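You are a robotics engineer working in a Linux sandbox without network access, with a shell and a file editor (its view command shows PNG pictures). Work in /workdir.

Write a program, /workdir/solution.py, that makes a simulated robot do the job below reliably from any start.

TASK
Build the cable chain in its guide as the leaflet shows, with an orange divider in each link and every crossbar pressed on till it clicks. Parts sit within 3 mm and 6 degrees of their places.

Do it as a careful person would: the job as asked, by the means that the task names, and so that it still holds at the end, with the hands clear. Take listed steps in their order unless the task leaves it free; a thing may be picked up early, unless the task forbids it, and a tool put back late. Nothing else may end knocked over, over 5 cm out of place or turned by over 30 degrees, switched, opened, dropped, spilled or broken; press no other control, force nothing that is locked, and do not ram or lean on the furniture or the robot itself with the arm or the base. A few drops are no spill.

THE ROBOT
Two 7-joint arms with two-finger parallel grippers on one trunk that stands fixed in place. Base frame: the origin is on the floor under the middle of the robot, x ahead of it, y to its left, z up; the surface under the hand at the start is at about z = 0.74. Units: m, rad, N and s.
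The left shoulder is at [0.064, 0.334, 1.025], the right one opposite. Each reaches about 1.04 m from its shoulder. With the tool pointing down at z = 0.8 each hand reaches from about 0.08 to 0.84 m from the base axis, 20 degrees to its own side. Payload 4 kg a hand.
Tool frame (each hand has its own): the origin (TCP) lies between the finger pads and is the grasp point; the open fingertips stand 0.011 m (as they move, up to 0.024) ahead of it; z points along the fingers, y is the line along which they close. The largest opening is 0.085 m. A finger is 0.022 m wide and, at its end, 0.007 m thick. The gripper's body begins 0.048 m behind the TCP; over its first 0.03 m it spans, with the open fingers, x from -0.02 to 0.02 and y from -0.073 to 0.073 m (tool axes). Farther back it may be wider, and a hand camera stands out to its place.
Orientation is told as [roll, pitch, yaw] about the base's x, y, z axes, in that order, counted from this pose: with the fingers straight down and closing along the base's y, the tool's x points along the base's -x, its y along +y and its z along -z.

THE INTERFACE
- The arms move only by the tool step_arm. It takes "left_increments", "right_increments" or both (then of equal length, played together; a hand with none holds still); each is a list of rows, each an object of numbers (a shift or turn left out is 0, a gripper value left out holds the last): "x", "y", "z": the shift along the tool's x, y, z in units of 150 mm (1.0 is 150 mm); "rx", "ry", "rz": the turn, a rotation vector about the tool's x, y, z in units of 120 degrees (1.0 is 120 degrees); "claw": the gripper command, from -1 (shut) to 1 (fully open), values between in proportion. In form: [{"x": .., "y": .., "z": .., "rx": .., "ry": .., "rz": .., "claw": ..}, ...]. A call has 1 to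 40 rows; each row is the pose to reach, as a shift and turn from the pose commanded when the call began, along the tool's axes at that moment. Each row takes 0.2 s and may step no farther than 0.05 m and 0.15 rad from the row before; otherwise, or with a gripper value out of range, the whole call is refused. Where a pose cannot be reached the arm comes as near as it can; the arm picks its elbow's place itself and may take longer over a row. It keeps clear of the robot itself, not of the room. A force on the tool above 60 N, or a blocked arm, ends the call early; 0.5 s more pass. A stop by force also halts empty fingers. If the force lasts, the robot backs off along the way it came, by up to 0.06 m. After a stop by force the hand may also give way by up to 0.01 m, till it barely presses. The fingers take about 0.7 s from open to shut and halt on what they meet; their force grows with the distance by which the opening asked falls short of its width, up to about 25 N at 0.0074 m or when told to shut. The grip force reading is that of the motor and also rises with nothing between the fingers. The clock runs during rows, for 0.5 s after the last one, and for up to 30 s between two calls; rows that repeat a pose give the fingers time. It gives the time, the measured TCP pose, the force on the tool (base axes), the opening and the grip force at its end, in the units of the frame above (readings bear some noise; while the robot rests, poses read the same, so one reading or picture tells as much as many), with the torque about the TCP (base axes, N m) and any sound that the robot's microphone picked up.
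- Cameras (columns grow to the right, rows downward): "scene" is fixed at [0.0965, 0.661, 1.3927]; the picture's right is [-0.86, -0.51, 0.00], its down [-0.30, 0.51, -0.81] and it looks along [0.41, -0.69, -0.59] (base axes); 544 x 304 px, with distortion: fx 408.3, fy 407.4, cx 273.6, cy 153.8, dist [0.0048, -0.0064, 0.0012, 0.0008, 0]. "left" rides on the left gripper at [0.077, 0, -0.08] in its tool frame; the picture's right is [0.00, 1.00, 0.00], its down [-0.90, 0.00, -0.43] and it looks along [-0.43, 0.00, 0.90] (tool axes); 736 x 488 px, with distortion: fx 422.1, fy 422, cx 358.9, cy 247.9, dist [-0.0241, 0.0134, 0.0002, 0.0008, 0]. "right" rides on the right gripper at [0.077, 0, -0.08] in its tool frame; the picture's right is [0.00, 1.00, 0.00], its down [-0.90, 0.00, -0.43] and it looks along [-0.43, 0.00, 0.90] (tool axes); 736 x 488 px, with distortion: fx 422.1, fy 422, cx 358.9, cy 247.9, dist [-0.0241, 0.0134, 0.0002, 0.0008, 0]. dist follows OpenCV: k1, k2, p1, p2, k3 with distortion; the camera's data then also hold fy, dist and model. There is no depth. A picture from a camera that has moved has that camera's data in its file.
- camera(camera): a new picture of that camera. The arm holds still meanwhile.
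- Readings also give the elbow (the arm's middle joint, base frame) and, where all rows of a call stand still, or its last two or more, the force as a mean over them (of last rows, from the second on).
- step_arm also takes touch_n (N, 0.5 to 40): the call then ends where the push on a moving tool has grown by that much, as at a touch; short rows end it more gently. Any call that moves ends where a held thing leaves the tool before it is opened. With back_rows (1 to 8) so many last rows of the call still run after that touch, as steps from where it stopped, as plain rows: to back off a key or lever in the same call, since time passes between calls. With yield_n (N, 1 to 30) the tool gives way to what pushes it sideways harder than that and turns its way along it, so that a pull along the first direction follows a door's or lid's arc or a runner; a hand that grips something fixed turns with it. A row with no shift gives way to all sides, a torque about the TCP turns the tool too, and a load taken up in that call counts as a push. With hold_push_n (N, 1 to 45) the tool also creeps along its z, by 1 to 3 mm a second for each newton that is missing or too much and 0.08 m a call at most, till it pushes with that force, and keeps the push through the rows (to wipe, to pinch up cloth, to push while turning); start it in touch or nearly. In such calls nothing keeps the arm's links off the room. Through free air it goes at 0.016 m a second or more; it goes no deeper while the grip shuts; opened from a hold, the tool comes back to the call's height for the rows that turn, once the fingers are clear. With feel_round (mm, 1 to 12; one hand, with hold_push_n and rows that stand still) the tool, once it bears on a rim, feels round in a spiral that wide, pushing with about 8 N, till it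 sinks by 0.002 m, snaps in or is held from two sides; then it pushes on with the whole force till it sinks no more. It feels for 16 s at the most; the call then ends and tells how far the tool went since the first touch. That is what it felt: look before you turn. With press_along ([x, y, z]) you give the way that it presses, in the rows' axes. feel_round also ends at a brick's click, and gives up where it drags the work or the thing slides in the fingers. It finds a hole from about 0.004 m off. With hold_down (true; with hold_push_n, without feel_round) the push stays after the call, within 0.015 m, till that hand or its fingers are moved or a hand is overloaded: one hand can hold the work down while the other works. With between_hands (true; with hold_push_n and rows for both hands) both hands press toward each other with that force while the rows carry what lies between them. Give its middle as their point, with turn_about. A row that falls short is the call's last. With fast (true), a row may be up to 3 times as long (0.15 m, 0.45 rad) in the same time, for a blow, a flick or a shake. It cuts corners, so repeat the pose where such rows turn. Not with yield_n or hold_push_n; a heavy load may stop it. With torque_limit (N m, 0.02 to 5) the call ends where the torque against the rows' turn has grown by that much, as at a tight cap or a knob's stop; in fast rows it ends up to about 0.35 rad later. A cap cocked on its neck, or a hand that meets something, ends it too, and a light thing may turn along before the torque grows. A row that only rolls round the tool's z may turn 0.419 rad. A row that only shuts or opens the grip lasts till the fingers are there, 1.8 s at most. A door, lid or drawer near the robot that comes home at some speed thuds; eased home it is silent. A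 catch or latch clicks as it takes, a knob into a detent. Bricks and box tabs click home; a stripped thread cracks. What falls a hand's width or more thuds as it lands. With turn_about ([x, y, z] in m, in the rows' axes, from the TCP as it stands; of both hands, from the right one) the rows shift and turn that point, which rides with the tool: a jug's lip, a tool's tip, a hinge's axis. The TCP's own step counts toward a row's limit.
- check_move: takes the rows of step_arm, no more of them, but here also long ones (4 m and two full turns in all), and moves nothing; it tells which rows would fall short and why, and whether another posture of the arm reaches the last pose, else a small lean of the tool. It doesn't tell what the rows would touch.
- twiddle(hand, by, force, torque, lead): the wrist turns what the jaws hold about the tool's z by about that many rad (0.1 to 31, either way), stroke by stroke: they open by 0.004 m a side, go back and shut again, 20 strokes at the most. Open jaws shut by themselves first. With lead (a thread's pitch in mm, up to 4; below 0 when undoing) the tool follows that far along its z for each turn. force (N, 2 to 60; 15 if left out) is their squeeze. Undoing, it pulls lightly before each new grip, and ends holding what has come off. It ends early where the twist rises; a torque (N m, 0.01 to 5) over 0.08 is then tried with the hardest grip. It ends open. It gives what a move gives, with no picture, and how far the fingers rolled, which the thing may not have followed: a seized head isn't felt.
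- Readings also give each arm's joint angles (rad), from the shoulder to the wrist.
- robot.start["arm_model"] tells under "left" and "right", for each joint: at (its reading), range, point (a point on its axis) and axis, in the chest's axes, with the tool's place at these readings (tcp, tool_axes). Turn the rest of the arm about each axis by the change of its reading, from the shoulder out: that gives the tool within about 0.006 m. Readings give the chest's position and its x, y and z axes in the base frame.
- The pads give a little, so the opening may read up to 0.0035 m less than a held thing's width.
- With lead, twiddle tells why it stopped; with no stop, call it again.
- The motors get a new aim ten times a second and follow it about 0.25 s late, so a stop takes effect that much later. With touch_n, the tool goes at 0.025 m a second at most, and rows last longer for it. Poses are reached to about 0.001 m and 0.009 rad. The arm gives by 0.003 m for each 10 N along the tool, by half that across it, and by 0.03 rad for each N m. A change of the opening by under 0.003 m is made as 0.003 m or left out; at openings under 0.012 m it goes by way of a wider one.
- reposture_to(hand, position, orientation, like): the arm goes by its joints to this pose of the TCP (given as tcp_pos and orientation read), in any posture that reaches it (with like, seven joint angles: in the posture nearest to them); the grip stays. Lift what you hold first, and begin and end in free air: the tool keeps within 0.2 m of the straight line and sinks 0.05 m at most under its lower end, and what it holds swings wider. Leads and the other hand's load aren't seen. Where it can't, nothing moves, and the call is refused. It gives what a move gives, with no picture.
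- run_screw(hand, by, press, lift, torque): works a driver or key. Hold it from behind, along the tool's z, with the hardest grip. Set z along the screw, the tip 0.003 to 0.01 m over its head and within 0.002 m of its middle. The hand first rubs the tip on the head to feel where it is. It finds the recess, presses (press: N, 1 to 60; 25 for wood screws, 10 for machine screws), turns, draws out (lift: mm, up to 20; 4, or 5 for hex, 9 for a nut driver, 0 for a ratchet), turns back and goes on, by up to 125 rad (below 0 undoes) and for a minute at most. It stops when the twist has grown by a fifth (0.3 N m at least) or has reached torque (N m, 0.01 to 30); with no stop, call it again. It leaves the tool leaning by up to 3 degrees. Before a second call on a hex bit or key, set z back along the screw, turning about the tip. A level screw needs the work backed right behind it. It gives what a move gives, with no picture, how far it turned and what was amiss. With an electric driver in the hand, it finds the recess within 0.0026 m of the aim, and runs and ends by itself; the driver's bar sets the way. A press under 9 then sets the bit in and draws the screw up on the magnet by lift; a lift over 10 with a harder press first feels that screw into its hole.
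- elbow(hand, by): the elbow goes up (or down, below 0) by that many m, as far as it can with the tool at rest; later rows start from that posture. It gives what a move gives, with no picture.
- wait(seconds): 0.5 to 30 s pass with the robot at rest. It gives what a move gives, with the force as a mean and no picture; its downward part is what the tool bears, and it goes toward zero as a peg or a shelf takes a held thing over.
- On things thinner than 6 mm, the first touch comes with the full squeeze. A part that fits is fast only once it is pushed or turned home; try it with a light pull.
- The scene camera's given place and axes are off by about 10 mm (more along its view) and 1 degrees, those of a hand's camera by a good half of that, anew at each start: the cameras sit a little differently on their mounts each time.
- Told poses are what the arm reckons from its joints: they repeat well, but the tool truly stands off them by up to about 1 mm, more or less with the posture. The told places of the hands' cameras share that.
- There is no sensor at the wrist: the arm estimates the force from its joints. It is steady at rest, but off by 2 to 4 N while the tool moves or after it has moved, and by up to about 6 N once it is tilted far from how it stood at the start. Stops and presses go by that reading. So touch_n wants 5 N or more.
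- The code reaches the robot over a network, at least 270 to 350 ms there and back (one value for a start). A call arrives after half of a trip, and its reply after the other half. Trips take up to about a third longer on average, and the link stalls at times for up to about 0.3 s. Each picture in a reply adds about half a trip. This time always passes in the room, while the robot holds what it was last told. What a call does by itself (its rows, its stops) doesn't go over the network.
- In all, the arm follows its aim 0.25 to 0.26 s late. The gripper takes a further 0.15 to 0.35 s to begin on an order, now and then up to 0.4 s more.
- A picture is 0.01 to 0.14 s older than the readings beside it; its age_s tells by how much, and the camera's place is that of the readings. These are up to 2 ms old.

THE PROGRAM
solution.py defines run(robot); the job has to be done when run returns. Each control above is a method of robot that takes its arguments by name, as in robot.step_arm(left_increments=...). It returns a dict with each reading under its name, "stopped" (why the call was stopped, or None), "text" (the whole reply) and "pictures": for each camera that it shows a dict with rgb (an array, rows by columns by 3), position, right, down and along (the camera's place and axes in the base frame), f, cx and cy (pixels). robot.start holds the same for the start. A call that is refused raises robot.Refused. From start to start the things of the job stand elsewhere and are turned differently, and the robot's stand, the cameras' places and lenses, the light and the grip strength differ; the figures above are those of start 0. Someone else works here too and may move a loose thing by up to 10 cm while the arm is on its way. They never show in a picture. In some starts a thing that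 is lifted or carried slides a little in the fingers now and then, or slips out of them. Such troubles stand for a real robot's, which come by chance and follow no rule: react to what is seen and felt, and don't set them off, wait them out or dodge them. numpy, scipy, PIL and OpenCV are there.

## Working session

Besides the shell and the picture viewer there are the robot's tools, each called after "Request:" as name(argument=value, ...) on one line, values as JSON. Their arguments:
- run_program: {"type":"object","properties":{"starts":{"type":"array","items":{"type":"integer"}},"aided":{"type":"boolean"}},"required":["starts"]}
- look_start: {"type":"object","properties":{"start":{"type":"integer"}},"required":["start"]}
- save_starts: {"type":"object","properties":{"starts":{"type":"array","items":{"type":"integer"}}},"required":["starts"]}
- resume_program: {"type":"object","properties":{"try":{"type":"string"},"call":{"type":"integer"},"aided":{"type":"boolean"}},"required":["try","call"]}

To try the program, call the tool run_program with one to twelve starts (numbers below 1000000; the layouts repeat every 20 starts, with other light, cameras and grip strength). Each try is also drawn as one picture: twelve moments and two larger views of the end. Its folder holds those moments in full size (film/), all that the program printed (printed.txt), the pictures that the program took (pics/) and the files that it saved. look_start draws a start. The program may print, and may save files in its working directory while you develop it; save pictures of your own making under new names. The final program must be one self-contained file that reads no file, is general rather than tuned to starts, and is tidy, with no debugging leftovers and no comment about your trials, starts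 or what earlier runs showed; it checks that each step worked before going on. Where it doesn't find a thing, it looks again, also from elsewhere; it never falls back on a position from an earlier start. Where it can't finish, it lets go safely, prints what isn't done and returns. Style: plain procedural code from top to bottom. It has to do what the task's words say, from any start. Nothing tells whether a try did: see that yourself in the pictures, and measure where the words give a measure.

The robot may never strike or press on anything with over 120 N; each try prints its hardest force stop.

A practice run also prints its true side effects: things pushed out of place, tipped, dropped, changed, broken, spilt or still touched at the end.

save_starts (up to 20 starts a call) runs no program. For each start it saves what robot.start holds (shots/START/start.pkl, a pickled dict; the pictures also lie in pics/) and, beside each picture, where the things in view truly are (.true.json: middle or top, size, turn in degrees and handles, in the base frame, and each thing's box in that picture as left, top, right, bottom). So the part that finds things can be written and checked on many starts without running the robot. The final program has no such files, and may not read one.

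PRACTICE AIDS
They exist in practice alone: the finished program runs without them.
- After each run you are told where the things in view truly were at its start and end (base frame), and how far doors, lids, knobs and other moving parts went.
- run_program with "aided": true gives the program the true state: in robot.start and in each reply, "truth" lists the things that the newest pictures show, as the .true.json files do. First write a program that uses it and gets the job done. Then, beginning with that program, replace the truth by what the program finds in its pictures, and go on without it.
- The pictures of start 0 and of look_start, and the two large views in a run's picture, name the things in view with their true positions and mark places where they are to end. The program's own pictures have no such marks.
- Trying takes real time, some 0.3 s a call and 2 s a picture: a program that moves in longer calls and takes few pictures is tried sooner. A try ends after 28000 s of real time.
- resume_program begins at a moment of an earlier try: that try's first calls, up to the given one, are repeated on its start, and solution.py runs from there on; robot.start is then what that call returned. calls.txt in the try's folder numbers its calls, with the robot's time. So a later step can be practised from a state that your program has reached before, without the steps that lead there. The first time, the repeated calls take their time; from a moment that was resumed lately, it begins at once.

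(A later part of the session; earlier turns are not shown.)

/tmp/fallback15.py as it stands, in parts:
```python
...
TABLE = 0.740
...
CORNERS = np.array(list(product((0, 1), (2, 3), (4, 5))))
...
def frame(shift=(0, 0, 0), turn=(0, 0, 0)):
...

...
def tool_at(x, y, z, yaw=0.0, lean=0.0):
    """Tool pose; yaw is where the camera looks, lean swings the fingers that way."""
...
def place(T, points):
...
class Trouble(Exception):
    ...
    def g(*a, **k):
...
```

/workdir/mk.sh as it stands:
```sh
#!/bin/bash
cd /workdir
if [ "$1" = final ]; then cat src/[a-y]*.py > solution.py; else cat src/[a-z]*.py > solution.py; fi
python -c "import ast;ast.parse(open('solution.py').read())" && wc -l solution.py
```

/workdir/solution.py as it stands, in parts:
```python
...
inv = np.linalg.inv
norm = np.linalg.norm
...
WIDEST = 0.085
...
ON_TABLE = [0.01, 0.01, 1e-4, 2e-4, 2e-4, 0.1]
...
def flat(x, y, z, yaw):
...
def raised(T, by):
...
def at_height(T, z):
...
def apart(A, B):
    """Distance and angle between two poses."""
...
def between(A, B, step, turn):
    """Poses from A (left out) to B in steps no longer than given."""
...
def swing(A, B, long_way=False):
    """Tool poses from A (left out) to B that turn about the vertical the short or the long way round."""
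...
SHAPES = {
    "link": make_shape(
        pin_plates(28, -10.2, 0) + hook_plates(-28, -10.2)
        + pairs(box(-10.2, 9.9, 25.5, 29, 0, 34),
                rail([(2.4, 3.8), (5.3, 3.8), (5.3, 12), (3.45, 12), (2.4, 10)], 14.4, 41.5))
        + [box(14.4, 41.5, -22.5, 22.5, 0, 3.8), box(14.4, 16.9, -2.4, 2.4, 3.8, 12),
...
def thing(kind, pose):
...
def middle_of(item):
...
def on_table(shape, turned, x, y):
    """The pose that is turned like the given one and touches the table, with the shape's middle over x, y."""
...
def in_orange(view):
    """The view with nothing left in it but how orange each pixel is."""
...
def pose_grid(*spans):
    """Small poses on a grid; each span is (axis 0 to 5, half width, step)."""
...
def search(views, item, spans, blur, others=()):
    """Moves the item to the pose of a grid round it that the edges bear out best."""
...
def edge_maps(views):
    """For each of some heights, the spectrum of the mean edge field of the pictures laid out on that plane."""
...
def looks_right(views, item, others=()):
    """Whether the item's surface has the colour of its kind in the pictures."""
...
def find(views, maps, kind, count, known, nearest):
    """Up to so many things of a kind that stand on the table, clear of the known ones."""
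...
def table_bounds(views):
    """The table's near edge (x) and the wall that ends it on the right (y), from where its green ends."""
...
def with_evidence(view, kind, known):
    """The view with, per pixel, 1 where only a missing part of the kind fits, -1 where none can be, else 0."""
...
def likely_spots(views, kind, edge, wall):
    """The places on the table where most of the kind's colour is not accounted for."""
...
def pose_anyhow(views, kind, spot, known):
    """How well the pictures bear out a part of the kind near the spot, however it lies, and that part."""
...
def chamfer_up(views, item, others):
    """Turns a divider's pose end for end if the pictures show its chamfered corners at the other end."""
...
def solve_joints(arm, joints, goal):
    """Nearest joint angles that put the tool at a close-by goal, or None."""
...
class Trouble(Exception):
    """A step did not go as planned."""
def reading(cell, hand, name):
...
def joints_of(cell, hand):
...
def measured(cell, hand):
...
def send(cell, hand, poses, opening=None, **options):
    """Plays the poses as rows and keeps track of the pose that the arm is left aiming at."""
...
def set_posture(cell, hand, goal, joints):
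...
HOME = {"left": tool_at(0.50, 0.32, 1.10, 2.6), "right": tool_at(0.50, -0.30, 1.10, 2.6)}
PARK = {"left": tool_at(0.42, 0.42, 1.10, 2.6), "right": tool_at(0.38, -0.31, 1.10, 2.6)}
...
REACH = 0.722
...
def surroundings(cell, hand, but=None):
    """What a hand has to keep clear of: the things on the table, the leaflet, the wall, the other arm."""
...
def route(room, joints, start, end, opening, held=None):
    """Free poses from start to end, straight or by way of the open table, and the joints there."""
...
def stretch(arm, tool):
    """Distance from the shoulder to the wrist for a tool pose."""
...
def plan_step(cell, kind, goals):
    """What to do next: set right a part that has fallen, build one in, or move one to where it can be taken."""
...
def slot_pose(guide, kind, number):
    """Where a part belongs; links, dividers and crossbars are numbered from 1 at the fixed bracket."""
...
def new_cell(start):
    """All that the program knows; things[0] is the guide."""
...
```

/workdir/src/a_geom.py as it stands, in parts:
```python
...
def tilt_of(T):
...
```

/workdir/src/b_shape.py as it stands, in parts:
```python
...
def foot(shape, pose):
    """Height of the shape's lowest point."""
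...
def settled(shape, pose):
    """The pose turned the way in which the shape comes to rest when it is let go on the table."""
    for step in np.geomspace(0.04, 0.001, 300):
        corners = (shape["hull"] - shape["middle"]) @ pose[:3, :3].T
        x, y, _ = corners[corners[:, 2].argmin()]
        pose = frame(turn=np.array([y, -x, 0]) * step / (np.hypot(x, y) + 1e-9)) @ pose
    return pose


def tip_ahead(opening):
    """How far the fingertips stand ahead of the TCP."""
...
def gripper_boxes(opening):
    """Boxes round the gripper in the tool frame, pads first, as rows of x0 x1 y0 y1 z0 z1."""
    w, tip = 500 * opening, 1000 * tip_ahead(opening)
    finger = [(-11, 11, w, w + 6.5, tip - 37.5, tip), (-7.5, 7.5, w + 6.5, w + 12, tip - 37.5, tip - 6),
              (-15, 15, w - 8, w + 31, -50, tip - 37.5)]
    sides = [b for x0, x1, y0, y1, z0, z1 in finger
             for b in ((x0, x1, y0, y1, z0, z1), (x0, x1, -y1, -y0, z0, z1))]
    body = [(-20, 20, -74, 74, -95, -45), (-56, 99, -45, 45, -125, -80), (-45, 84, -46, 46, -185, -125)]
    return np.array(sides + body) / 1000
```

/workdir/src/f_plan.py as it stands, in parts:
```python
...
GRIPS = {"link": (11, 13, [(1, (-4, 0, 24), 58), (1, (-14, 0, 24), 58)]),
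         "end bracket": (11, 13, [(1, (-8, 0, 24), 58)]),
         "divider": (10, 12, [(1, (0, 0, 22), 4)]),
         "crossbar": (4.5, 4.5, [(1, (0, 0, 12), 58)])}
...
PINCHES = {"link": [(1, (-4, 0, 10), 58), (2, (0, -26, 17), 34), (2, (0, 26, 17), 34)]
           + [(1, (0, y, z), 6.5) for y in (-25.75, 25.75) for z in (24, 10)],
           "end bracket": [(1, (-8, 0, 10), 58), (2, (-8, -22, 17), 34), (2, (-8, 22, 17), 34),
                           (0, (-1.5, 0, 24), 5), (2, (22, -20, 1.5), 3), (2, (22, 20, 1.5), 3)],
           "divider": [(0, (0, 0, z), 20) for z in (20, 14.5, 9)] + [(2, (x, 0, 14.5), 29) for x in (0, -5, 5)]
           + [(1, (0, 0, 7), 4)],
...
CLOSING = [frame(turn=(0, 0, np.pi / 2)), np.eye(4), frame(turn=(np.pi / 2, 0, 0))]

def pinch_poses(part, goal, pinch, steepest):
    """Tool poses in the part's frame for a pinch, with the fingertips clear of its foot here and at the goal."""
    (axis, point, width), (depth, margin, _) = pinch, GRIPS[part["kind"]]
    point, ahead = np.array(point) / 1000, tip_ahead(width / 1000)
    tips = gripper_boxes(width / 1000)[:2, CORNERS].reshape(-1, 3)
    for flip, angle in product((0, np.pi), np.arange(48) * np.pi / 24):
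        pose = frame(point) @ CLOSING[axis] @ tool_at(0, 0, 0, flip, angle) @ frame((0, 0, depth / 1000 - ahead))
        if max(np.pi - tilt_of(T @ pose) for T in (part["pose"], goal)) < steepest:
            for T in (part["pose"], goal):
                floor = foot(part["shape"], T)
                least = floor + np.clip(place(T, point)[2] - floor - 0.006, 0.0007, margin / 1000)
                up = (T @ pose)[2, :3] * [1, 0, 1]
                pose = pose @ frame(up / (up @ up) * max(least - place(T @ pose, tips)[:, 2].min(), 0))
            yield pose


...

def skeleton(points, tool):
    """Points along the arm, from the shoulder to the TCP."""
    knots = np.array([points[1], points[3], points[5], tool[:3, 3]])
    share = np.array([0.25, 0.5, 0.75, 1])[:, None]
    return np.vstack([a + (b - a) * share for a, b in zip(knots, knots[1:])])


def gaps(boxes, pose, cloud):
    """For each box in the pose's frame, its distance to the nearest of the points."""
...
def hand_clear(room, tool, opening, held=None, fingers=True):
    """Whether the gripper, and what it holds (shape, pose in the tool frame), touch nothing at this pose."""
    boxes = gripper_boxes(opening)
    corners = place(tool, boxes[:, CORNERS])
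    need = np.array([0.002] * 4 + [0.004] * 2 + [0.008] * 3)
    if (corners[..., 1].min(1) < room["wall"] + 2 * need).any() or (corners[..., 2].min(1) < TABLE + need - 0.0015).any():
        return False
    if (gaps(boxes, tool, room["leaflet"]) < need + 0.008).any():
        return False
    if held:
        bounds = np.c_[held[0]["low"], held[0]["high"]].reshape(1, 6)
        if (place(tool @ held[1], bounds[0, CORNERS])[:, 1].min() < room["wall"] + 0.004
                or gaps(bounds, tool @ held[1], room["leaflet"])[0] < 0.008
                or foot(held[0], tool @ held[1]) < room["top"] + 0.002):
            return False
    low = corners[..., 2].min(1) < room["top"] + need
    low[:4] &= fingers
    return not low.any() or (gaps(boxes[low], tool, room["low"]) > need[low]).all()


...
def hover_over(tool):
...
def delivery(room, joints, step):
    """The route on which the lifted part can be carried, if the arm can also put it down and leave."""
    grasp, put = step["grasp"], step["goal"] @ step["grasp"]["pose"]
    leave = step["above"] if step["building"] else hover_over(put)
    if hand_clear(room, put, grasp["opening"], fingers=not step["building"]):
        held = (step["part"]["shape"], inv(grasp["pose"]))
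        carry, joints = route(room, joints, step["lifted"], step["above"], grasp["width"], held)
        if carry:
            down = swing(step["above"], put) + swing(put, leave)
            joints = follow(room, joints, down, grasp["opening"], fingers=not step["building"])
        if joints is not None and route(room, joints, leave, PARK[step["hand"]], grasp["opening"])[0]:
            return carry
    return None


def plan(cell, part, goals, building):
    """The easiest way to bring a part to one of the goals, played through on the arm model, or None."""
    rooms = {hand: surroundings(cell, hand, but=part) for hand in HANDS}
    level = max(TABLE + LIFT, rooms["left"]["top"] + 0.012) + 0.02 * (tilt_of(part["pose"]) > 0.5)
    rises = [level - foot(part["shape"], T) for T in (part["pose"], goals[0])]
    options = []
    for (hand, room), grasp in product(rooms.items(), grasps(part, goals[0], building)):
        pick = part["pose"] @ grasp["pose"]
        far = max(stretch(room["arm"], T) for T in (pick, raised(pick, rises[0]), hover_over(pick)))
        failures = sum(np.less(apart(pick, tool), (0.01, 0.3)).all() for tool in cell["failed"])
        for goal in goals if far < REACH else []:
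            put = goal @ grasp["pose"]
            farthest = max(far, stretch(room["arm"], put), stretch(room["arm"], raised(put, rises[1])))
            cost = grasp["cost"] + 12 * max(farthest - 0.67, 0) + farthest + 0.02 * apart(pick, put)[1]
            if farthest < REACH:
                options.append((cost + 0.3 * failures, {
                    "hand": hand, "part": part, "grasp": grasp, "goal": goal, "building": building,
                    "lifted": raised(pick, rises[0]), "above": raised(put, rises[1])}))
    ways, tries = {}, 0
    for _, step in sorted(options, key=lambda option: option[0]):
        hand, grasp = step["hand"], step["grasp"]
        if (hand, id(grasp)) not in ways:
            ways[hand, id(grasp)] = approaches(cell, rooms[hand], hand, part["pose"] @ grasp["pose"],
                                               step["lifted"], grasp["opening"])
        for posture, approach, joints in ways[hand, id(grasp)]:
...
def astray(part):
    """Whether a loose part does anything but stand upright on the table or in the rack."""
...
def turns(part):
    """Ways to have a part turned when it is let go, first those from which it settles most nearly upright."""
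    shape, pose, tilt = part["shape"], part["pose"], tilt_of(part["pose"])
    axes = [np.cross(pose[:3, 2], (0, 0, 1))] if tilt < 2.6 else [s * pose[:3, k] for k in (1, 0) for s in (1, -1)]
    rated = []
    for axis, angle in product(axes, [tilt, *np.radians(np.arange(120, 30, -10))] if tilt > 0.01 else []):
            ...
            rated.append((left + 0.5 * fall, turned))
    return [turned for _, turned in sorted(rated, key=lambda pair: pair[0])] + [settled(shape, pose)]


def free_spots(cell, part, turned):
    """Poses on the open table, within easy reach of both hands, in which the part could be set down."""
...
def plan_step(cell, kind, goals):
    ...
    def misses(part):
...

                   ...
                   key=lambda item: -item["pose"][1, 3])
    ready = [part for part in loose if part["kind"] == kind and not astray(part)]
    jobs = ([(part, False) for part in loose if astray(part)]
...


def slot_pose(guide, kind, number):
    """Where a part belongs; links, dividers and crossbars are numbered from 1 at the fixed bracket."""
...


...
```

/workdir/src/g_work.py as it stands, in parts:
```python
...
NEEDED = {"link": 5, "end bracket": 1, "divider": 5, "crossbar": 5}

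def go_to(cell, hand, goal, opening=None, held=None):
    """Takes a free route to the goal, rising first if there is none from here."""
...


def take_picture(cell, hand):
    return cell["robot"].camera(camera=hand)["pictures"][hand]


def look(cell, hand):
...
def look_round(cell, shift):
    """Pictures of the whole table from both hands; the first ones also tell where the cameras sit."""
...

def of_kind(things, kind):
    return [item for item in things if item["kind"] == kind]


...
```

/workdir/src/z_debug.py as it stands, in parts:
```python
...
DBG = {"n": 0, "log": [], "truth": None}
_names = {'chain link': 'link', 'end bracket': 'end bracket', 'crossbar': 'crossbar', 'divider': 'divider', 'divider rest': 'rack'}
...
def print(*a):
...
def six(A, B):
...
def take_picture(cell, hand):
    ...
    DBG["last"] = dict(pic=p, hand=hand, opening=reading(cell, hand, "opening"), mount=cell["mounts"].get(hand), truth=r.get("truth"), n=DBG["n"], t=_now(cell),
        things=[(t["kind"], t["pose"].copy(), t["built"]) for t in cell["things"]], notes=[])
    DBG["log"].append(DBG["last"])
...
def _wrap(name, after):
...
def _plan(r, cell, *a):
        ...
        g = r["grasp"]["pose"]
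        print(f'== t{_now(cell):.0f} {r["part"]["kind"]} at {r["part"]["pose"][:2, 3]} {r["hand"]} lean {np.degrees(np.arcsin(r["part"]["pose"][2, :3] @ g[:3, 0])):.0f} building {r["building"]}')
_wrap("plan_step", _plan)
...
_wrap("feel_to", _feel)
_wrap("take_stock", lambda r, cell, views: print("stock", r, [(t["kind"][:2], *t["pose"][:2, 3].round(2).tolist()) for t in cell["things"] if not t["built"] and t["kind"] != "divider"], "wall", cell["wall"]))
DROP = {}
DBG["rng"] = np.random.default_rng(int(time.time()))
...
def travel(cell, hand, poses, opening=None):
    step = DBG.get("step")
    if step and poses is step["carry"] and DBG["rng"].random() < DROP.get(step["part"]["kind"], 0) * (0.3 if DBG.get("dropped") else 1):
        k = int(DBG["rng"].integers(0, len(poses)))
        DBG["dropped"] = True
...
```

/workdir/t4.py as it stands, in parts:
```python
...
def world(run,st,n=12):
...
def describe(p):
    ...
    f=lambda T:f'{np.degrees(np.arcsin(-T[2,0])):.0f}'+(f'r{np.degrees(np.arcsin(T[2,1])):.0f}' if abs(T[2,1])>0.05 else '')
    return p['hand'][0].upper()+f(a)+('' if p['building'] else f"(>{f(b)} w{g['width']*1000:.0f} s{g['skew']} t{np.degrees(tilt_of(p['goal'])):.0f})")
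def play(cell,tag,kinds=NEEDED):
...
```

Request:
run_program(starts=[14], aided=true)

```text
start 14: the program ran to its end; ended at 24 s after 8 calls; force stops 0; side effects: none; picture: runs/016_start14/film.png
truly, at the start (base frame, m): chain link middle [0.644, 0.328, 0.757], turned -36.0 degrees; divider middle [0.519, -0.311, 0.763], turned -75.0 degrees; chain link middle [0.557, 0.081, 0.757], turned 84.0 degrees; divider middle [0.559, -0.301, 0.763], turned -75.0 degrees; chain link middle [0.58, -0.025, 0.757], turned 175.0 degrees; divider middle [0.6, -0.29, 0.763], turned -75.0 degrees; chain link middle [0.55, -0.111, 0.757], turned 3.0 degrees; divider middle [0.641, -0.279, 0.763], turned -75.0 degrees; chain link middle [0.518, -0.191, 0.757], turned 1.0 degrees; divider middle [0.681, -0.269, 0.763], turned -75.0 degrees; end bracket middle [0.774, 0.321, 0.757], turned 74.0 degrees; crossbar middle [0.645, -0.175, 0.747], turned -148.0 degrees; crossbar middle [0.668, -0.376, 0.747], turned 85.0 degrees; crossbar middle [0.729, -0.41, 0.747], turned 167.0 degrees; crossbar middle [0.631, -0.441, 0.747], turned 102.0 degrees; crossbar middle [0.879, -0.409, 0.747], turned 168.0 degrees
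truly, at the end (base frame, m): chain link middle [0.644, 0.328, 0.757], turned -36.0 degrees; chain link middle [0.557, 0.081, 0.757], turned 84.0 degrees; chain link middle [0.58, -0.025, 0.757], turned 175.0 degrees; divider middle [0.6, -0.29, 0.763], turned -75.0 degrees; chain link middle [0.55, -0.111, 0.757], turned 3.0 degrees; divider middle [0.641, -0.279, 0.763], turned -75.0 degrees; chain link middle [0.518, -0.191, 0.757], turned 1.0 degrees; divider middle [0.681, -0.269, 0.763], turned -75.0 degrees; end bracket middle [0.774, 0.321, 0.757], turned 74.0 degrees; crossbar middle [0.645, -0.175, 0.747], turned -148.0 degrees; crossbar middle [0.668, -0.376, 0.747], turned 85.0 degrees; crossbar middle [0.729, -0.41, 0.747], turned 167.0 degrees; crossbar middle [0.631, -0.441, 0.747], turned 102.0 degrees; crossbar middle [0.879, -0.409, 0.747], turned 168.0 degrees; divider rest middle [0.6, -0.29, 0.748], turned -75.0 degrees
['Refused', 'start']
1.0 stopped in row 15 (right hand): the force on the tool changed by as much as was asked; the commanded pose now lies on the row's line, as far along as the tool got [-0.4898 -0.4898 -0.4836 -0.4835 -0.472  -0.4719 -0.4586 -0.5039 -0.4661] [-1.1, 1.9, 0.3]
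0.86 stopped in row 14 (right hand): the force on the tool changed by as much as was asked; the commanded pose now lies on the row's line, as far along as the tool got [-0.4887 -0.4887 -0.4824 -0.4824 -0.4707 -0.4706 -0.4571 -0.5021 -0.4641] [-0.3, 1.9, 0.6]
```

```bash
cd /workdir; python - <<'E'
s=open('src/b_shape.py').read()
s=s.replace('''    body = [(-20, 20, -74, 74, -95, -45), (-56,''','''    half = max(w + 31, 68)
    body = [(-20, 20, -half, half, -95, -45), (-56,''')
open('src/b_shape.py','w').write(s)
s=open('src/f_plan.py').read()
a=s.index('def pinch_poses'); b=s.index('def skeleton')
s=s[:a]+'''def off_foot(part, pose, point, tips):
    """The tool pose (in the part's frame) drawn up along the pads till the fingertips clear the part's foot."""
    floor, tool = foot(part["shape"], part["pose"]), part["pose"] @ pose
    margin = np.clip(place(part["pose"], point)[2] - floor - 0.006, 0.0007, GRIPS[part["kind"]][1] / 1000)
    up = tool[2, :3] * [1, 0, 1]
    return pose @ frame(up / (up @ up) * max(floor + margin - place(tool, tips)[:, 2].min(), 0))


def grasps(part, goal, way):
    """Ways to hold a part till it is at the goal; way is "build", "move" or, off square to its faces, "askew"."""
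    depth, _, pinches = GRIPS[part["kind"]]
    pinches = pinches + ([] if way == "build" else PINCHES[part["kind"]])
    slants = list(product(np.arange(-3, 4) * 0.23, (0, -0.2, 0.2))) if way == "askew" else [(0, 0)]
    skin, ends, found = part["shape"]["skin"], (part, dict(part, pose=goal)), []
    for (rank, (axis, point, width)), flip, angle in product(enumerate(pinches), (0, np.pi), range(48)):
        point, width = np.array(point) / 1000, width / 1000
        square = CLOSING[axis] @ tool_at(0, 0, 0, flip, angle * np.pi / 24)
        if (max(np.pi - tilt_of(end["pose"] @ square) for end in ends) > (0.8 if way == "build" else 1.06)
                or way == "askew" and width > 0.03):
            continue
        up = part["pose"][2, :3]
        for skew, roll in slants:
            span = width / np.cos(skew) + 0.022 * np.tan(abs(skew)) + 0.01 * abs(roll)
            opening = max(span + 0.01, 0.02)
            tips = np.vstack([gripper_boxes(w)[:2, CORNERS].reshape(-1, 3) for w in (width, opening)])
            pose = (frame(point, skew * up) @ frame(turn=roll * np.cross(square[:3, 1], up)) @ square
                    @ frame((0, 0, depth / 1000 - tip_ahead(width))))
            for end in ends:
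                pose = off_foot(end, pose, point, tips)
            cost = sum(1.5 * (np.pi - tilt_of(T)) ** 2 + 0.2 * max(-T[2, 0], 0) for T in (part["pose"] @ pose, goal @ pose))
            if all(gaps(gripper_boxes(w), pose, skin).min() > 0 for w in (span + 0.001, opening)):
                found.append({"pose": pose, "width": width, "span": span, "opening": opening,
                              "cost": cost + 0.1 * min(rank, 3) + 2 * abs(skew) + 4 * abs(roll)})
    return found


'''+s[b:]
s=s.replace('''    if (corners[..., 1].min(1) < room["wall"] + 2 * need).any() or (corners[..., 2].min(1) < TABLE + need - 0.0015).any():
        return False
    if (gaps(boxes, tool, room["leaflet"]) < need + 0.008).any():
        return False''','''    if (corners[..., 1].min() < room["wall"] + 0.003 or (corners[..., 2].min(1) < TABLE + need - 0.0015).any()
            or gaps(boxes, tool, room["leaflet"]).min() < 0.011):
        return False''')
s=s.replace('''    leave = step["above"] if step["building"] else hover_over(put)
    if hand_clear(room, put, grasp["opening"], fingers=not step["building"]):''','''    building = step["way"] == "build"
    leave = step["above"] if building else hover_over(put)
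    if hand_clear(room, put, grasp["opening"], fingers=not building):''').replace('fingers=not step["building"]','fingers=not building')
s=s.replace('def plan(cell, part, goals, building):','def plan(cell, part, goals, way):').replace('grasps(part, goals[0], building)','grasps(part, goals[0], way)').replace('"building": building,','"way": way,')
s=s.replace('''    return [turned for _, turned in sorted(rated, key=lambda pair: pair[0])] + [settled(shape, pose)]''','''    return [turned for _, turned in sorted(rated, key=lambda pair: pair[0])]''')
a=s.index('    ready = [part for part in loose'); b=s.index('def slot_pose')
s=s[:a]+'''    fallen = [part for part in loose if astray(part)]
    ready = [part for part in loose if part["kind"] == kind and not astray(part)]
    jobs = [*product(fallen, ("turn", "move", "askew")), *[(part, way) for way in ("build", "move", "askew") for part in ready]]
    for part, way in sorted(jobs, key=lambda job: misses(job[0])):
        for turned in turns(part) if way == "turn" else [settled(part["shape"], part["pose"])]:
            places = goals if way == "build" else free_spots(cell, part, turned)
            step = plan(cell, part, places, way) if places else None
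            if step:
                return step
    return None


'''+s[b:]
s=s.replace('''way is "build", "move" or, off square to its faces, "askew"."""''','''if the way is "askew", off square to its faces."""''')
open('src/f_plan.py','w').write(s)
s=open('t4.py').read()
s=s.replace("p['building']","(p['way']=='build')").replace("s{g['skew']}","{p['way']} c{g['cost']:.1f}")
open('t4.py','w').write(s)
E
export OMP_NUM_THREADS=1; (timeout 560 python t4.py 1 23 > /tmp/o1 2>&1 &  timeout 560 python t4.py 34 1004 > /tmp/o2 2>&1; wait); cat /tmp/o1 /tmp/o2 | sed 's/ l1.* c1/ c1/'
```

```text
1 12s  c1:R-15 c2:R-7 c3:R-23(>-23 w58 move c0.8 t0) c3:R-7 c4:R-0(>0 w18 move c0.3 t0) c4:R0 c5:NONE[[0.9, -0.52]]
23 24s  c1:L-0 c2:L-0 c3:R-15 c4:L38 c5:R0
34 8s  c1:R-30 c2:R-15 c3:R-30 c4:R-8 c5:R15
1004 7s  c1:R-15 c2:R-7 c3:R0 c4:R-30 c5:R0(>0 w18 move c0.3 t0) c5:R0
```

```bash
cd /workdir; python - <<'E'
s=open('src/g_work.py').read()
a=s.index('def go_to'); b=s.index('def take_picture')
s=s[:a]+'''def way_to(cell, hand, goal, width, held=None):
    """A free route to the goal, rising first if there is none from here, or None."""
    room = surroundings(cell, hand, but=cell["held"])
    for rise in (0, 0.02, 0.05, 0.1):
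        start = raised(cell["aim"][hand], rise)
        rising, joints = swing(cell["aim"][hand], start), joints_of(cell, hand)
        for tool in rising:
            joints = None if joints is None else solve_joints(room["arm"], joints, tool)
        poses = None if joints is None else route(room, joints, start, goal, width, held)[0]
        if poses:
            return rising + poses
    return None


def go_to(cell, hand, goal, opening=None, held=None):
    poses = way_to(cell, hand, goal, opening or reading(cell, hand, "opening"), held)
    if poses is None:
        raise Trouble(f"the {hand} arm has no free way")
    travel(cell, hand, poses, opening)


'''+s[b:]
a=s.index('def of_kind')
s=s[:a]+'''def look_closely(cell, item):
    """Pictures of a thing from close by and from four sides, as far as an arm gets there."""
    x, y, z = middle_of(item)
    hand, views = "left" if y > 0 else "right", []
    cell["things"].append(item)
    set_posture(cell, hand, HOME[hand], cell["postures"][hand][0])
    for side in np.arange(4) * np.pi / 2:
        for rise, lean, turn in product((0, 0.04), (0, 0.35, -0.35), (0, 0.5, -0.5)):
            goal = raised(hover_over(tool_at(x, y, z, side + turn, lean)), rise)
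            near = stretch(cell["arms"][hand], goal) < REACH and hand_clear(surroundings(cell, hand), goal, WIDEST)
            poses = way_to(cell, hand, goal, WIDEST) if near else None
            if poses:
                travel(cell, hand, poses, WIDEST)
                views.append(look(cell, hand))
                break
    go_to(cell, hand, PARK[hand])
    cell["things"].pop()
    return views


def of_kind(things, kind):
    return [item for item in things if item["kind"] == kind]


def missing(cell):
    counts = dict(NEEDED, guide=1, leaflet=1)
    return [kind for kind, count in counts.items() for _ in range(count - len(of_kind(cell["things"], kind)))]


def racked_dividers(views, rack, others):
    """The dividers that stand in the rack's slots."""
    locate(views, rack, rack["pose"] @ pose_grid((1, 0.012, 0.001)), ON_TABLE, others, 0.7)
    found = []
    for k in range(-2, 3):
        item = dict(thing("divider", rack["pose"] @ frame((0, 0.042 * k, 0.008))), rack=rack)
        search([in_orange(view) for view in views], item, [(0, 0.012, 0.001)], 1, [rack])
        found += [item] * int(looks_right(views, item, [rack]))
    return found


def take_stock(cell, views):
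    """Finds what stands upright on the table or in the rack. Parts that have moved are left to the hunt."""
    maps, earlier = edge_maps(views), cell["things"]
    cell["edge"], cell["wall"] = table_bounds(views)
    known = [item for item in earlier if item["built"]] or find(views, maps, "guide", 1, [], cell["edge"])
    if known:
        known[0]["built"] = True
        known += of_kind(earlier, "leaflet") or find(views, maps, "leaflet", 1, known, known[0]["pose"][0, 3] + 0.1)
        for rack in find(views, maps, "rack", 1, known, cell["edge"]):
            known += [rack] + racked_dividers(views, rack, known)
        for kind in ("link", "end bracket", "crossbar"):
            places = [middle_of(item) for item in of_kind(earlier, kind) if not astray(item)]
            count = NEEDED[kind] - len(of_kind(known, kind))
            known += [item for item in (find(views, maps, kind, count, known, cell["edge"]) if count else [])
                      if not earlier or any(norm(middle_of(item) - other) < 0.005 for other in places)]
    cell["things"] = known


def hunt(cell, views, kind):
    """Looks for a missing part wherever its colour shows, then from close by, and notes it if it is there."""
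    known = list(cell["things"])
    views = [with_evidence(view, kind, known) for view in views]
    rated = [pose_anyhow(views, kind, spot, known) for spot in likely_spots(views, kind, cell["edge"], cell["wall"])]
    for score, item in sorted(rated, key=lambda pair: -pair[0])[:2]:
        close = [with_evidence(view, kind, known) for view in look_closely(cell, item)] if score > 0.15 else []
        if len(close) > 1:
            score, item = pose_anyhow(close, kind, middle_of(item), known)
        if score > 0.35:
            if kind == "divider":
                chamfer_up(close or views, item, known)
            cell["things"].append(item)
            return


def survey(cell):
    """Learns where everything is, looking again from other places while something is missing."""
    for shift in (0, 0.04, 0.08):
        views = look_round(cell, shift)
        take_stock(cell, views)
        if not {"guide", "leaflet"} & set(missing(cell)):
            for kind in missing(cell):
                hunt(cell, views, kind)
        if not missing(cell):
            return
        print("not found:", ", ".join(missing(cell)))
    if {"guide", "leaflet"} & set(missing(cell)):
        raise Trouble("the guide or the leaflet is not to be seen")


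def forget(cell, part):
    """Leaves it to the next survey to tell where the part is."""
    cell["things"] = [item for item in cell["things"] if item is not part]


# ---------------------------------------------------------------- picking

def spot(cell, view, part):
    """Corrects a standing part's pose from a close picture, a divider's by its rack's; tells whether it is there."""
    item = part.get("rack", part)
    if not astray(item) and item["kind"] != "divider":
        trial = thing(item["kind"], item["pose"])
        poses = item["pose"] @ pose_grid((0, 0.008, 0.001), (1, 0.008, 0.001), (5, 0.06, 0.03))
        if locate([view], trial, poses, ON_TABLE, [other for other in cell["things"] if other is not item]) < 0.3:
            return False
        correction = trial["pose"] @ inv(item["pose"])
        for other in cell["things"]:
            if other is item or other.get("rack") is item:
                other["pose"] = correction @ other["pose"]
    return looks_right([view], part, cell["things"])


def grip(cell, hand, opening):
    send(cell, hand, [cell["aim"][hand]], opening)


def holds(cell, step):
    opening, grasp = reading(cell, step["hand"], "opening"), step["grasp"]
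    return max(grasp["width"] - 0.003, 0.0015) < opening < grasp["span"] + 0.003


def feel_to(cell, hand, goal, force, step=0.004):
    """Goes straight to the goal or till it touches; gives how far above the goal the tool stays."""
    send(cell, hand, between(cell["aim"][hand], goal, step, 0.05)[:40], touch_n=force)
    return measured(cell, hand)[2, 3] - goal[2, 3]


def ease_off(cell, hand, goal):
    """Moves straight to the goal, slowly at first."""
    poses = between(cell["aim"][hand], goal, 0.006, 0.1)
    travel(cell, hand, poses[:2] + between(poses[:2][-1], goal, 0.02, 0.1))


def pick(cell, step):
    """Goes to the part, looks at it closely, grips and lifts it."""
    hand, part, grasp = step["hand"], step["part"], step["grasp"]
    set_posture(cell, hand, HOME[hand], step["posture"])
    travel(cell, hand, step["approach"], grasp["opening"])
    if not spot(cell, look(cell, hand), part):
        raise Trouble(f"the {part['kind']} is no longer where it was")
    tool = part["pose"] @ grasp["pose"]
    travel(cell, hand, swing(cell["aim"][hand], hover_over(tool)))
    if feel_to(cell, hand, tool, 8) > 0.002:
        raise Trouble(f"the fingers met something on the way down to the {part['kind']}")
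    grip(cell, hand, 0)
    if not holds(cell, step):
        raise Trouble(f"the {part['kind']} is not in the fingers")
    cell["held"] = part
    ease_off(cell, hand, at_height(tool, step["lifted"][2, 3]))


def set_down(cell, step, pose):
    """Lowers the held part till it touches down at the pose, lets go and draws the fingers back."""
    hand, tool = step["hand"], pose @ step["grasp"]["pose"]
    feel_to(cell, hand, raised(tool, -0.003), 7)
    grip(cell, hand, step["grasp"]["opening"])
    cell["held"] = None
    ease_off(cell, hand, hover_over(cell["aim"][hand]))


def in_hand(cell, step, view):
    """The held part as the picture shows it; it may have slid or turned between the pads."""
    kind = step["part"]["kind"]
    held = thing("divider ends" if kind == "divider" else kind, view["tool"] @ inv(step["grasp"]["pose"]))
    views = [view] + [in_orange(view)] * (kind == "divider")
    pads = view["tool"] @ frame((0, 0, tip_ahead(step["grasp"]["width"]) - 0.008))
    poses = pads @ pose_grid((0, 0.008, 0.001), (2, 0.008, 0.001), (4, 0.28, 0.035)) @ inv(pads) @ held["pose"]
    slack = [0.002, 0.001, 0.0005, 0.004, 0.015, 0.004]
    if not holds(cell, step) or locate(views, held, poses, slack, axes=pads) < 0.2:
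        raise Trouble(f"the {kind} has slipped")
    return held


# ---------------------------------------------------------------- building in

# kind: how far short of its seat it may stay when let go, the opening to let go with,
# and the offsets (along, across; in mm) to try in turn
ACROSS = [(0, a) for a in (0, -0.5, 0.5, 0, -1, 1, -0.3, 0.3, -0.7, 0.7, -1.4, 1.4)]
ROUND = [(0, 0), (1.3, 0), (-1.3, 0), (0, 0.9), (0, -0.9), (2.6, 0), (-2.6, 0), *product((1.5, -1.5), (0.9, -0.9))]
SEATING = {"link": (0.0025, 0.068, ACROSS), "end bracket": (0.0025, 0.068, ACROSS),
           "divider": (0.0025, 0.014, ROUND), "crossbar": (0.006, 0.068, ACROSS[:3])}


def seat_seen(cell, view, kind, number, held):
    """Where a part belongs as this picture shows it, told by the pins that it goes on or between."""
    guide = cell["things"][0]
    joint = {"link": number - 1, "end bracket": 5}.get(kind, number)
    taker = cell["links"][joint - 1] if joint else guide
    others = [held] + [item for item in cell["things"] if item["built"] and item is not taker]
    seen = thing(taker["kind"], taker["pose"])
    poses = seen["pose"] @ pose_grid((0, 0.005, 0.0007), (1, 0.004, 0.0007))
    if locate([view], seen, poses, [0.003, 0.003, 0.002, 0.002, 0.002, 0.01], others, 1.5) < 0.25:
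        raise Trouble("the chain is not to be seen")
    pins = place(guide["pose"], np.array([0.056 * joint, 0, 0.03]))
    return frame(place(seen["pose"] @ inv(taker["pose"]), pins) - pins) @ slot_pose(guide["pose"], kind, number)


def install(cell, step, number):
    """Lines the held part up over its seat, lowers it in and lets go; gives the pose in which it was left."""
    hand, kind = step["hand"], step["part"]["kind"]
    view = look(cell, hand)
    held = in_hand(cell, step, view)
    turned = inv(slot_pose(cell["things"][0]["pose"], kind, number)) @ step["goal"]
    seat = seat_seen(cell, view, kind, number, held)
    allowed, opening, offsets = SEATING[kind]
    for along, across in offsets:
        tool = seat @ frame((along / 1000, across / 1000, 0)) @ turned @ inv(held["pose"]) @ view["tool"]
        height = min(cell["aim"][hand][2, 3] + 0.006, view["tool"][2, 3])
        clear = at_height(cell["aim"][hand], height)
        travel(cell, hand, [clear] + swing(clear, at_height(tool, height)))
        short = feel_to(cell, hand, raised(tool, -0.002), 8) - 0.002
        if offsets is ACROSS and allowed < short < 0.02:
            # the pins are in the mouths of the slots and take a firmer push
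            short = feel_to(cell, hand, raised(tool, -0.002), 20) - 0.002
        if not holds(cell, step):
            raise Trouble(f"the {kind} has slipped")
        if short < allowed:
            grip(cell, hand, opening)
            cell["held"] = None
            ease_off(cell, hand, at_height(cell["aim"][hand], view["tool"][2, 3]))
            return seat @ turned
    raise Trouble(f"the {kind} does not go in")


def check_seated(cell, hand, kind, seat):
    """Looks whether a part that was let go sits in its place."""
    grip(cell, hand, WIDEST)
    view, seen = look(cell, hand), thing(kind, seat)
    others = [item for item in cell["things"] if item["built"]]
    poses = seat @ pose_grid((0, 0.003, 0.0007), (1, 0.003, 0.0007))
    score = locate([view], seen, poses, [0.003, 0.003, 0.002, 0.03, 0.03, 0.03], others, 1.5)
    if score < 0.25 or not in_place(seen["pose"], seat):
        raise Trouble(f"the {kind} does not sit right")


def in_place(pose, seat):
    return np.less(apart(pose, seat), (0.004, 0.1)).all()


def press_home(cell, hand, seat):
    """Presses on the middle of a crossbar with the shut fingertips till it clicks."""
    grip(cell, hand, 0)
    above = cell["aim"][hand]
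    down = -above[2, :3]
    tip = np.array([np.clip(down[0] / 0.1, -1, 1) * 0.0065, 0, tip_ahead(0) - 0.0045]) + 0.0045 * down
    tool = frame(place(seat, np.array([0, 0, 0.014])) - place(above, tip)) @ above
    travel(cell, hand, swing(above, raised(tool, 0.012)))
    for force in (22, 30, 40, 40):
        if not cell["clicks"]:
            feel_to(cell, hand, raised(tool, -0.03), force, 0.002)
            travel(cell, hand, between(cell["aim"][hand], raised(tool, 0.012), 0.015, 1))
    travel(cell, hand, swing(cell["aim"][hand], above))
    if not cell["clicks"]:
        raise Trouble("the crossbar does not click")


def carry_out(cell, step, number):
    """Takes the part and builds it in, or sets it down elsewhere."""
    hand, part = step["hand"], step["part"]
    pick(cell, step)
    travel(cell, hand, step["carry"])
    if step["way"] == "build":
        cell["clicks"] = 0
        seat = install(cell, step, number)
        if part["kind"] == "crossbar":
            press_home(cell, hand, seat)
        else:
            check_seated(cell, hand, part["kind"], seat)
        part["built"] = True
    else:
        set_down(cell, step, step["goal"])
    part["pose"] = step["goal"]
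    part.pop("rack", None)
    go_to(cell, hand, PARK[hand])


def back_out(cell, step):
    """Puts a part that is still held back where it came from, and takes the hand out of the way."""
    hand, part, grasp = step["hand"], step["part"], step["grasp"]
    for attempt in range(3):
        try:
            if cell["held"] and holds(cell, step) and attempt < 2:
                ease_off(cell, hand, at_height(cell["aim"][hand], step["above"][2, 3]))
                go_to(cell, hand, step["lifted"], held=(part["shape"], inv(grasp["pose"])))
                set_down(cell, step, part["pose"])
            grip(cell, hand, max(grasp["opening"], reading(cell, hand, "opening")))
            cell["held"] = None
            ease_off(cell, hand, hover_over(cell["aim"][hand]))
            return go_to(cell, hand, PARK[hand])
        except Trouble as trouble:
            print(trouble)
    raise Trouble(f"the {hand} hand cannot be taken out of the way")


def build_in(cell, kind, number):
    """Puts one part in its place, first setting right whatever has fallen."""
    goal = slot_pose(cell["things"][0]["pose"], kind, number)
    goals = [goal] + [goal @ flat(0, 0, 0, np.pi)] * (kind in ("divider", "crossbar"))
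    for _ in range(14):
        step = plan_step(cell, kind, goals)
        if step is None:
            raise Trouble(f"no {kind} can be reached")
        part = step["part"]
        sure = step["way"] == "build" or step["way"] == "move" and not astray(part)
        try:
            carry_out(cell, step, number)
        except Trouble as trouble:
            print(f"{kind} {number}: {trouble}")
            cell["failed"].append(part["pose"] @ step["grasp"]["pose"])
            back_out(cell, step)
            sure = False
        if not sure and not part["built"]:
            forget(cell, part)
            survey(cell)
        for item in of_kind(cell["things"], kind):
            if any(in_place(item["pose"], seat) for seat in goals) and (item["built"] or kind != "crossbar"):
                item["built"] = True
                cell["links"] += [item] * (kind == "link")
                return
    raise Trouble(f"{kind} {number} could not be built in")


def run(robot):
    cell = dict(new_cell(robot.start), robot=robot)
    to_do = [(kind, number) for kind, count in NEEDED.items() for number in range(1, count + 1)]
    try:
        for hand, y in (("right", -0.3), ("left", 0.22)):
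            start = cell["aim"][hand]
            travel(cell, hand, swing(start, frame((0.5, y, 1.1) - start[:3, 3]) @ start))
            set_posture(cell, hand, HOME[hand], cell["postures"][hand][0])
            go_to(cell, hand, PARK[hand])
        survey(cell)
        while to_do:
            build_in(cell, *to_do[0])
            to_do.pop(0)
        print("The chain is built.")
    except Trouble as trouble:
        print(f"Stopped: {trouble}.")
        print("Not done:", ", ".join(f"{kind} {number}" for kind, number in to_do))
'''
open('src/g_work.py','w').write(s)

s=open('src/z_debug.py').read()
s=s.replace('''lean {np.degrees(np.arcsin(r["part"]["pose"][2, :3] @ g[:3, 0])):.0f} building {r["building"]}')''','''lean {np.degrees(np.arcsin(-r["part"]["pose"][2, :3] @ g[:3, 0])):.0f} {r["way"]}' + ("" if r["way"] == "build" else f' w{r["grasp"]["width"]*1000:.0f} tilt {np.degrees(tilt_of(r["part"]["pose"])):.0f}>{np.degrees(tilt_of(r["goal"])):.0f} lean>{np.degrees(np.arcsin(-r["goal"][2, :3] @ g[:3, 0])):.0f} to {r["goal"][:2, 3]}'))''')
s=s.replace('''print("stock", r, [(t["kind"][:2], *t["pose"][:2, 3].round(2).tolist()) for t in cell["things"] if not t["built"] and t["kind"] != "divider"], "wall", cell["wall"]))''','''print("stock ends at", DBG["n"], "missing", missing(cell), "wall", round(cell["wall"], 3)))
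def _truth(kind, p):
    T = [t for d in DBG["log"][-11:] for t in d["truth"] or [] if _names.get(t["name"]) == kind][::-1]
    t = min(T, key=lambda t: norm(np.array(t["centre"]) - p), default=None)
    return "" if t is None else f'true off {(p - t["centre"]) * 1000} tilt {t["tilt"]}'
def _any(r, views, kind, spot, known):
    it = r[1]; p = place(it["pose"], (it["shape"]["low"] + it["shape"]["high"]) / 2)
    if r[0] > 0.15: print(f'  #{DBG["n"]} anyhow {kind} {len(views)}v {r[0]:.2f} {p.round(3).tolist()} tilt {np.degrees(tilt_of(it["pose"])):.0f}', _truth(kind, p))
    if len(views) < 6: DBG["last"]["notes"].append(("hunt", kind, it["pose"].copy(), len(views)))
_wrap("pose_anyhow", _any)
_wrap("chamfer_up", lambda r, views, it, others: print(f'   chamfer: tilt {np.degrees(tilt_of(it["pose"])):.0f} z-axis {it["pose"][:3, 2]}'))
_locate = locate
def locate(views, item, *a, **k):
    P = item["pose"].copy(); r = _locate(views, item, *a, **k); DBG["loc"] = (r, six(P, item["pose"]), item); return r
_check = check_seated
def check_seated(cell, hand, kind, seat):
    try: _check(cell, hand, kind, seat)
    finally:
        print(f'  #{DBG["n"]} seated {DBG["loc"][0]:.2f}', DBG["loc"][1]); DBG["last"]["notes"].append(("seated", kind, DBG["loc"][2]["pose"].copy()))
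_wrap("grip", lambda r, cell, hand, o: print("   grip", reading(cell, hand, "opening")) if o == 0 and DBG["step"]["way"] != "build" else 0)''')
s=s.replace('''if step and poses is step["carry"] and DBG["rng"].random() < DROP.get(step["part"]["kind"], 0) * (0.3 if DBG.get("dropped") else 1):''','''if step and poses is step["carry"] and step["way"] == "build" and not DBG.get("dropped") and DBG["rng"].random() < DROP.get(step["part"]["kind"], 0):''')
s=s.replace('''DROP = {}''','''DROP = {"link": 0.25, "end bracket": 0.7, "divider": 0.5, "crossbar": 0.5}''')
s=s.replace('''things=[(t["kind"], t["pose"].copy(), t["built"]) for t in cell["things"]], notes=[])''','''things=[(t["kind"], t["pose"].copy(), t["built"]) for t in cell["things"]], notes=[], bounds=(cell["edge"], cell["wall"]))''')
s=s.replace('k = int(DBG["rng"].integers(0, len(poses)))','k = int(DBG["rng"].integers(0, len(poses) - 4)) if len(poses) > 5 else 0')
open('src/z_debug.py','w').write(s)
E
./mk.sh; python -m pyflakes solution.py 2>/dev/null | head; python - <<'E'
import sys; sys.path.insert(0,'/workdir')
from t4 import *
# planning of the turning moves for every resting pose
cell=world(15,1000); base=cell['things']
for kind in NEEDED:
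    sh=SHAPES[kind]; rests=[]
    for R in Rotation.random(150,random_state=1).as_matrix():
        T=np.eye(4); T[:3,:3]=R; T=settled(sh,T)
        m=[r for r in rests if norm(r[0][2,:3]-T[2,:3])<0.15]
        if m: m[0][1]+=1
        else: rests.append([T,1])
    print(kind,(sh['middle']*1000).round(1))
    for T,n in sorted(rests,key=lambda r:-r[1]):
        if n<3: continue
        part=thing(kind,on_table(sh,T,0.40,-0.1)); cell['things']=[t for t in base if t['kind'] in('guide','leaflet','rack')]+[part]
        out=f'  {n} up {T[2,:3].round(2)}'; t0=time.time()
        for k in range(4):
            if not astray(part): break
            p=plan_step(cell,kind,[slot_pose(base[0]['pose'],kind,1)])
            if not p: out+=' NONE'; break
            out+=' '+describe(p); part['pose']=p['goal']; part['pose']=on_table(sh,settled(sh,p['goal']),*middle_of(part)[:2]); out+=f"={np.degrees(tilt_of(part['pose'])):.0f}"
        print(out,f'{time.time()-t0:.0f}s',flush=True)
E
```

```text
1665 solution.py
link [ 5.1  0.  13.4]
  54 up [-0.  0.  1.] 0s
  40 up [ 0.  0. -1.] R45(>-55 w58 turn c2.6 t80)=82 R37(>-45 w58 turn c1.7 t0)=0 3s
  27 up [-0. -1. -0.] R-0(>-0r60 w34 turn c1.9 t30)=0 63s
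  17 up [-0.  1. -0.] R-0(>-0r-60 w34 turn c1.9 t30)=0 26s
  5 up [-0.99  0.    0.15] R37(>-45 w58 turn c1.7 t0)=0 2s
  4 up [-0.99  0.   -0.16] L47(>-52 w58 turn c2.4 t0)=0 19s
end bracket [ 0.4  0.  11.6]
  54 up [ 0. -0.  1.] 0s
  37 up [-0.64  0.   -0.77] R-58(>52 w58 turn c2.9 t30)=0 29s
  20 up [-0. -0. -1.] R30(>-50 w58 turn c1.7 t100)=81 R36(>-45 w58 turn c1.6 t0)=0 18s
  18 up [ 0. -1. -0.] R-45(>45 w5 turn c2.3 t0)=0 1s
  13 up [ 0.  1. -0.] L-45(>45 w5 turn c2.3 t0)=0 0s
divider [-0.3  0.  14.2]
  63 up [-0. -1. -0.] L-45(>45 w20 turn c2.1 t0)=0 8s
  47 up [0. 1. 0.] L-45(>45 w20 turn c2.1 t0)=0 0s
  13 up [0.99 0.14 0.  ] L44r8(>-45 w4 turn c2.0 t0)=0 2s
  8 up [ 0. -0.  1.] 0s
  4 up [-1. -0.  0.] L-45(>45 w4 turn c2.0 t0)=0 0s
  3 up [-0.34  0.94 -0.  ] R-42r-20(>45 w20 turn c2.2 t0)=0 30s
  3 up [-0.63  0.77 -0.  ] L28r39(>-53 w20 turn c2.7 t0)=0 5s
crossbar [-0.2  0.1  9.9]
  36 up [-0. -0. -1.] R-52(>58 w18 turn c3.1 t70)=0 5s
  32 up [0. 0. 1.] 0s
  30 up [-1.   -0.    0.01] L-45(>45 w58 turn c2.0 t0)=0 0s
  29 up [0.99 0.   0.1 ] R39(>-45 w58 turn c1.8 t0)=0 19s
  5 up [ 0.36  0.   -0.93] L-47(>33 w58 turn c1.6 t79)=84 R39(>-45 w58 turn c1.8 t0)=0 14s
  4 up [-0.58 -0.   -0.81] R-32(>28 w58 turn c0.9 t84)=84 R39(>-45 w58 turn c1.8 t0)=0 1s
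```

```bash
cd /workdir; python - <<'E'
s=open('src/b_shape.py').read()
s=s.replace('''        x, y, _ = corners[corners[:, 2].argmin()]
''','''        x, y, _ = np.average(corners, 0, np.exp((corners[:, 2].min() - corners[:, 2]) / (step * shape["radius"])))
''').replace("np.geomspace(0.04, 0.001, 300)","np.geomspace(0.04, 0.001, 200)")
open('src/b_shape.py','w').write(s)
import sys; sys.path.insert(0,'/workdir')
from lib import *
for kind in NEEDED:
    sh=SHAPES[kind]; rests=[]
    for R in Rotation.random(150,random_state=1).as_matrix():
        T=np.eye(4); T[:3,:3]=R; T=settled(sh,T)
        m=[r for r in rests if norm(r[0][2,:3]-T[2,:3])<0.03]
        if m: m[0][1]+=1
        else: rests.append([T,1])
    print(kind,[(n,T[2,:3].round(2).tolist()) for T,n in sorted(rests,key=lambda r:-r[1])], [round(float(apart(settled(sh,flat(0,0,0,1)@frame(turn=(a,0,0))),flat(0,0,0,1))[1]),3) for a in (0,0.05,0.1)])
E
./mk.sh
```

```text
link [(62, [0.0, 0.0, 1.0]), (41, [0.0, 0.0, -1.0]), (25, [-0.0, -1.0, 0.0]), (15, [-0.0, 1.0, 0.0]), (6, [-0.99, 0.0, 0.15]), (1, [-0.0, -0.09, 1.0])] [0.0, 0.0, 0.001]
end bracket [(61, [0.0, 0.0, 1.0]), (58, [-0.64, -0.0, -0.77]), (15, [-0.0, -1.0, 0.0]), (12, [-0.0, 1.0, 0.0]), (1, [-0.35, -0.0, -0.94]), (1, [0.61, -0.0, 0.79]), (1, [0.08, -0.0, 1.0]), (1, [-0.46, -0.0, -0.89])] [0.0, 0.0, 0.001]
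divider [(78, [0.0, -1.0, 0.0]), (65, [0.0, 1.0, 0.0]), (2, [0.06, -1.0, -0.0]), (1, [0.99, -0.13, 0.0]), (1, [0.5, 0.86, -0.0]), (1, [-0.25, 0.97, -0.0]), (1, [0.76, 0.65, -0.0]), (1, [0.12, -0.99, -0.0])] [1.571, 1.571, 1.569]
crossbar [(39, [0.0, 0.0, -1.0]), (35, [0.0, -0.0, 1.0]), (28, [1.0, -0.0, 0.08]), (24, [-1.0, 0.0, 0.08]), (4, [-1.0, 0.0, -0.0]), (2, [0.09, 0.0, -1.0]), (2, [-0.26, -0.0, -0.97]), (2, [-1.0, 0.0, 0.03]), (1, [-0.66, -0.0, -0.75]), (1, [0.84, -0.0, -0.54]), (1, [-0.71, -0.0, -0.7]), (1, [0.98, -0.0, -0.17]), (1, [-0.37, 0.0, -0.93]), (1, [-0.47, -0.0, -0.88]), (1, [0.13, 0.0, -0.99]), (1, [1.0, -0.0, -0.03]), (1, [0.69, 0.0, -0.72]), (1, [0.74, 0.0, -0.67]), (1, [-0.43, -0.0, -0.9]), (1, [0.3, -0.0, -0.95]), (1, [0.99, 0.0, -0.1]), (1, [0.2, 0.0, -0.98])] [0.0, 0.001, 0.001]
1665 solution.py
```

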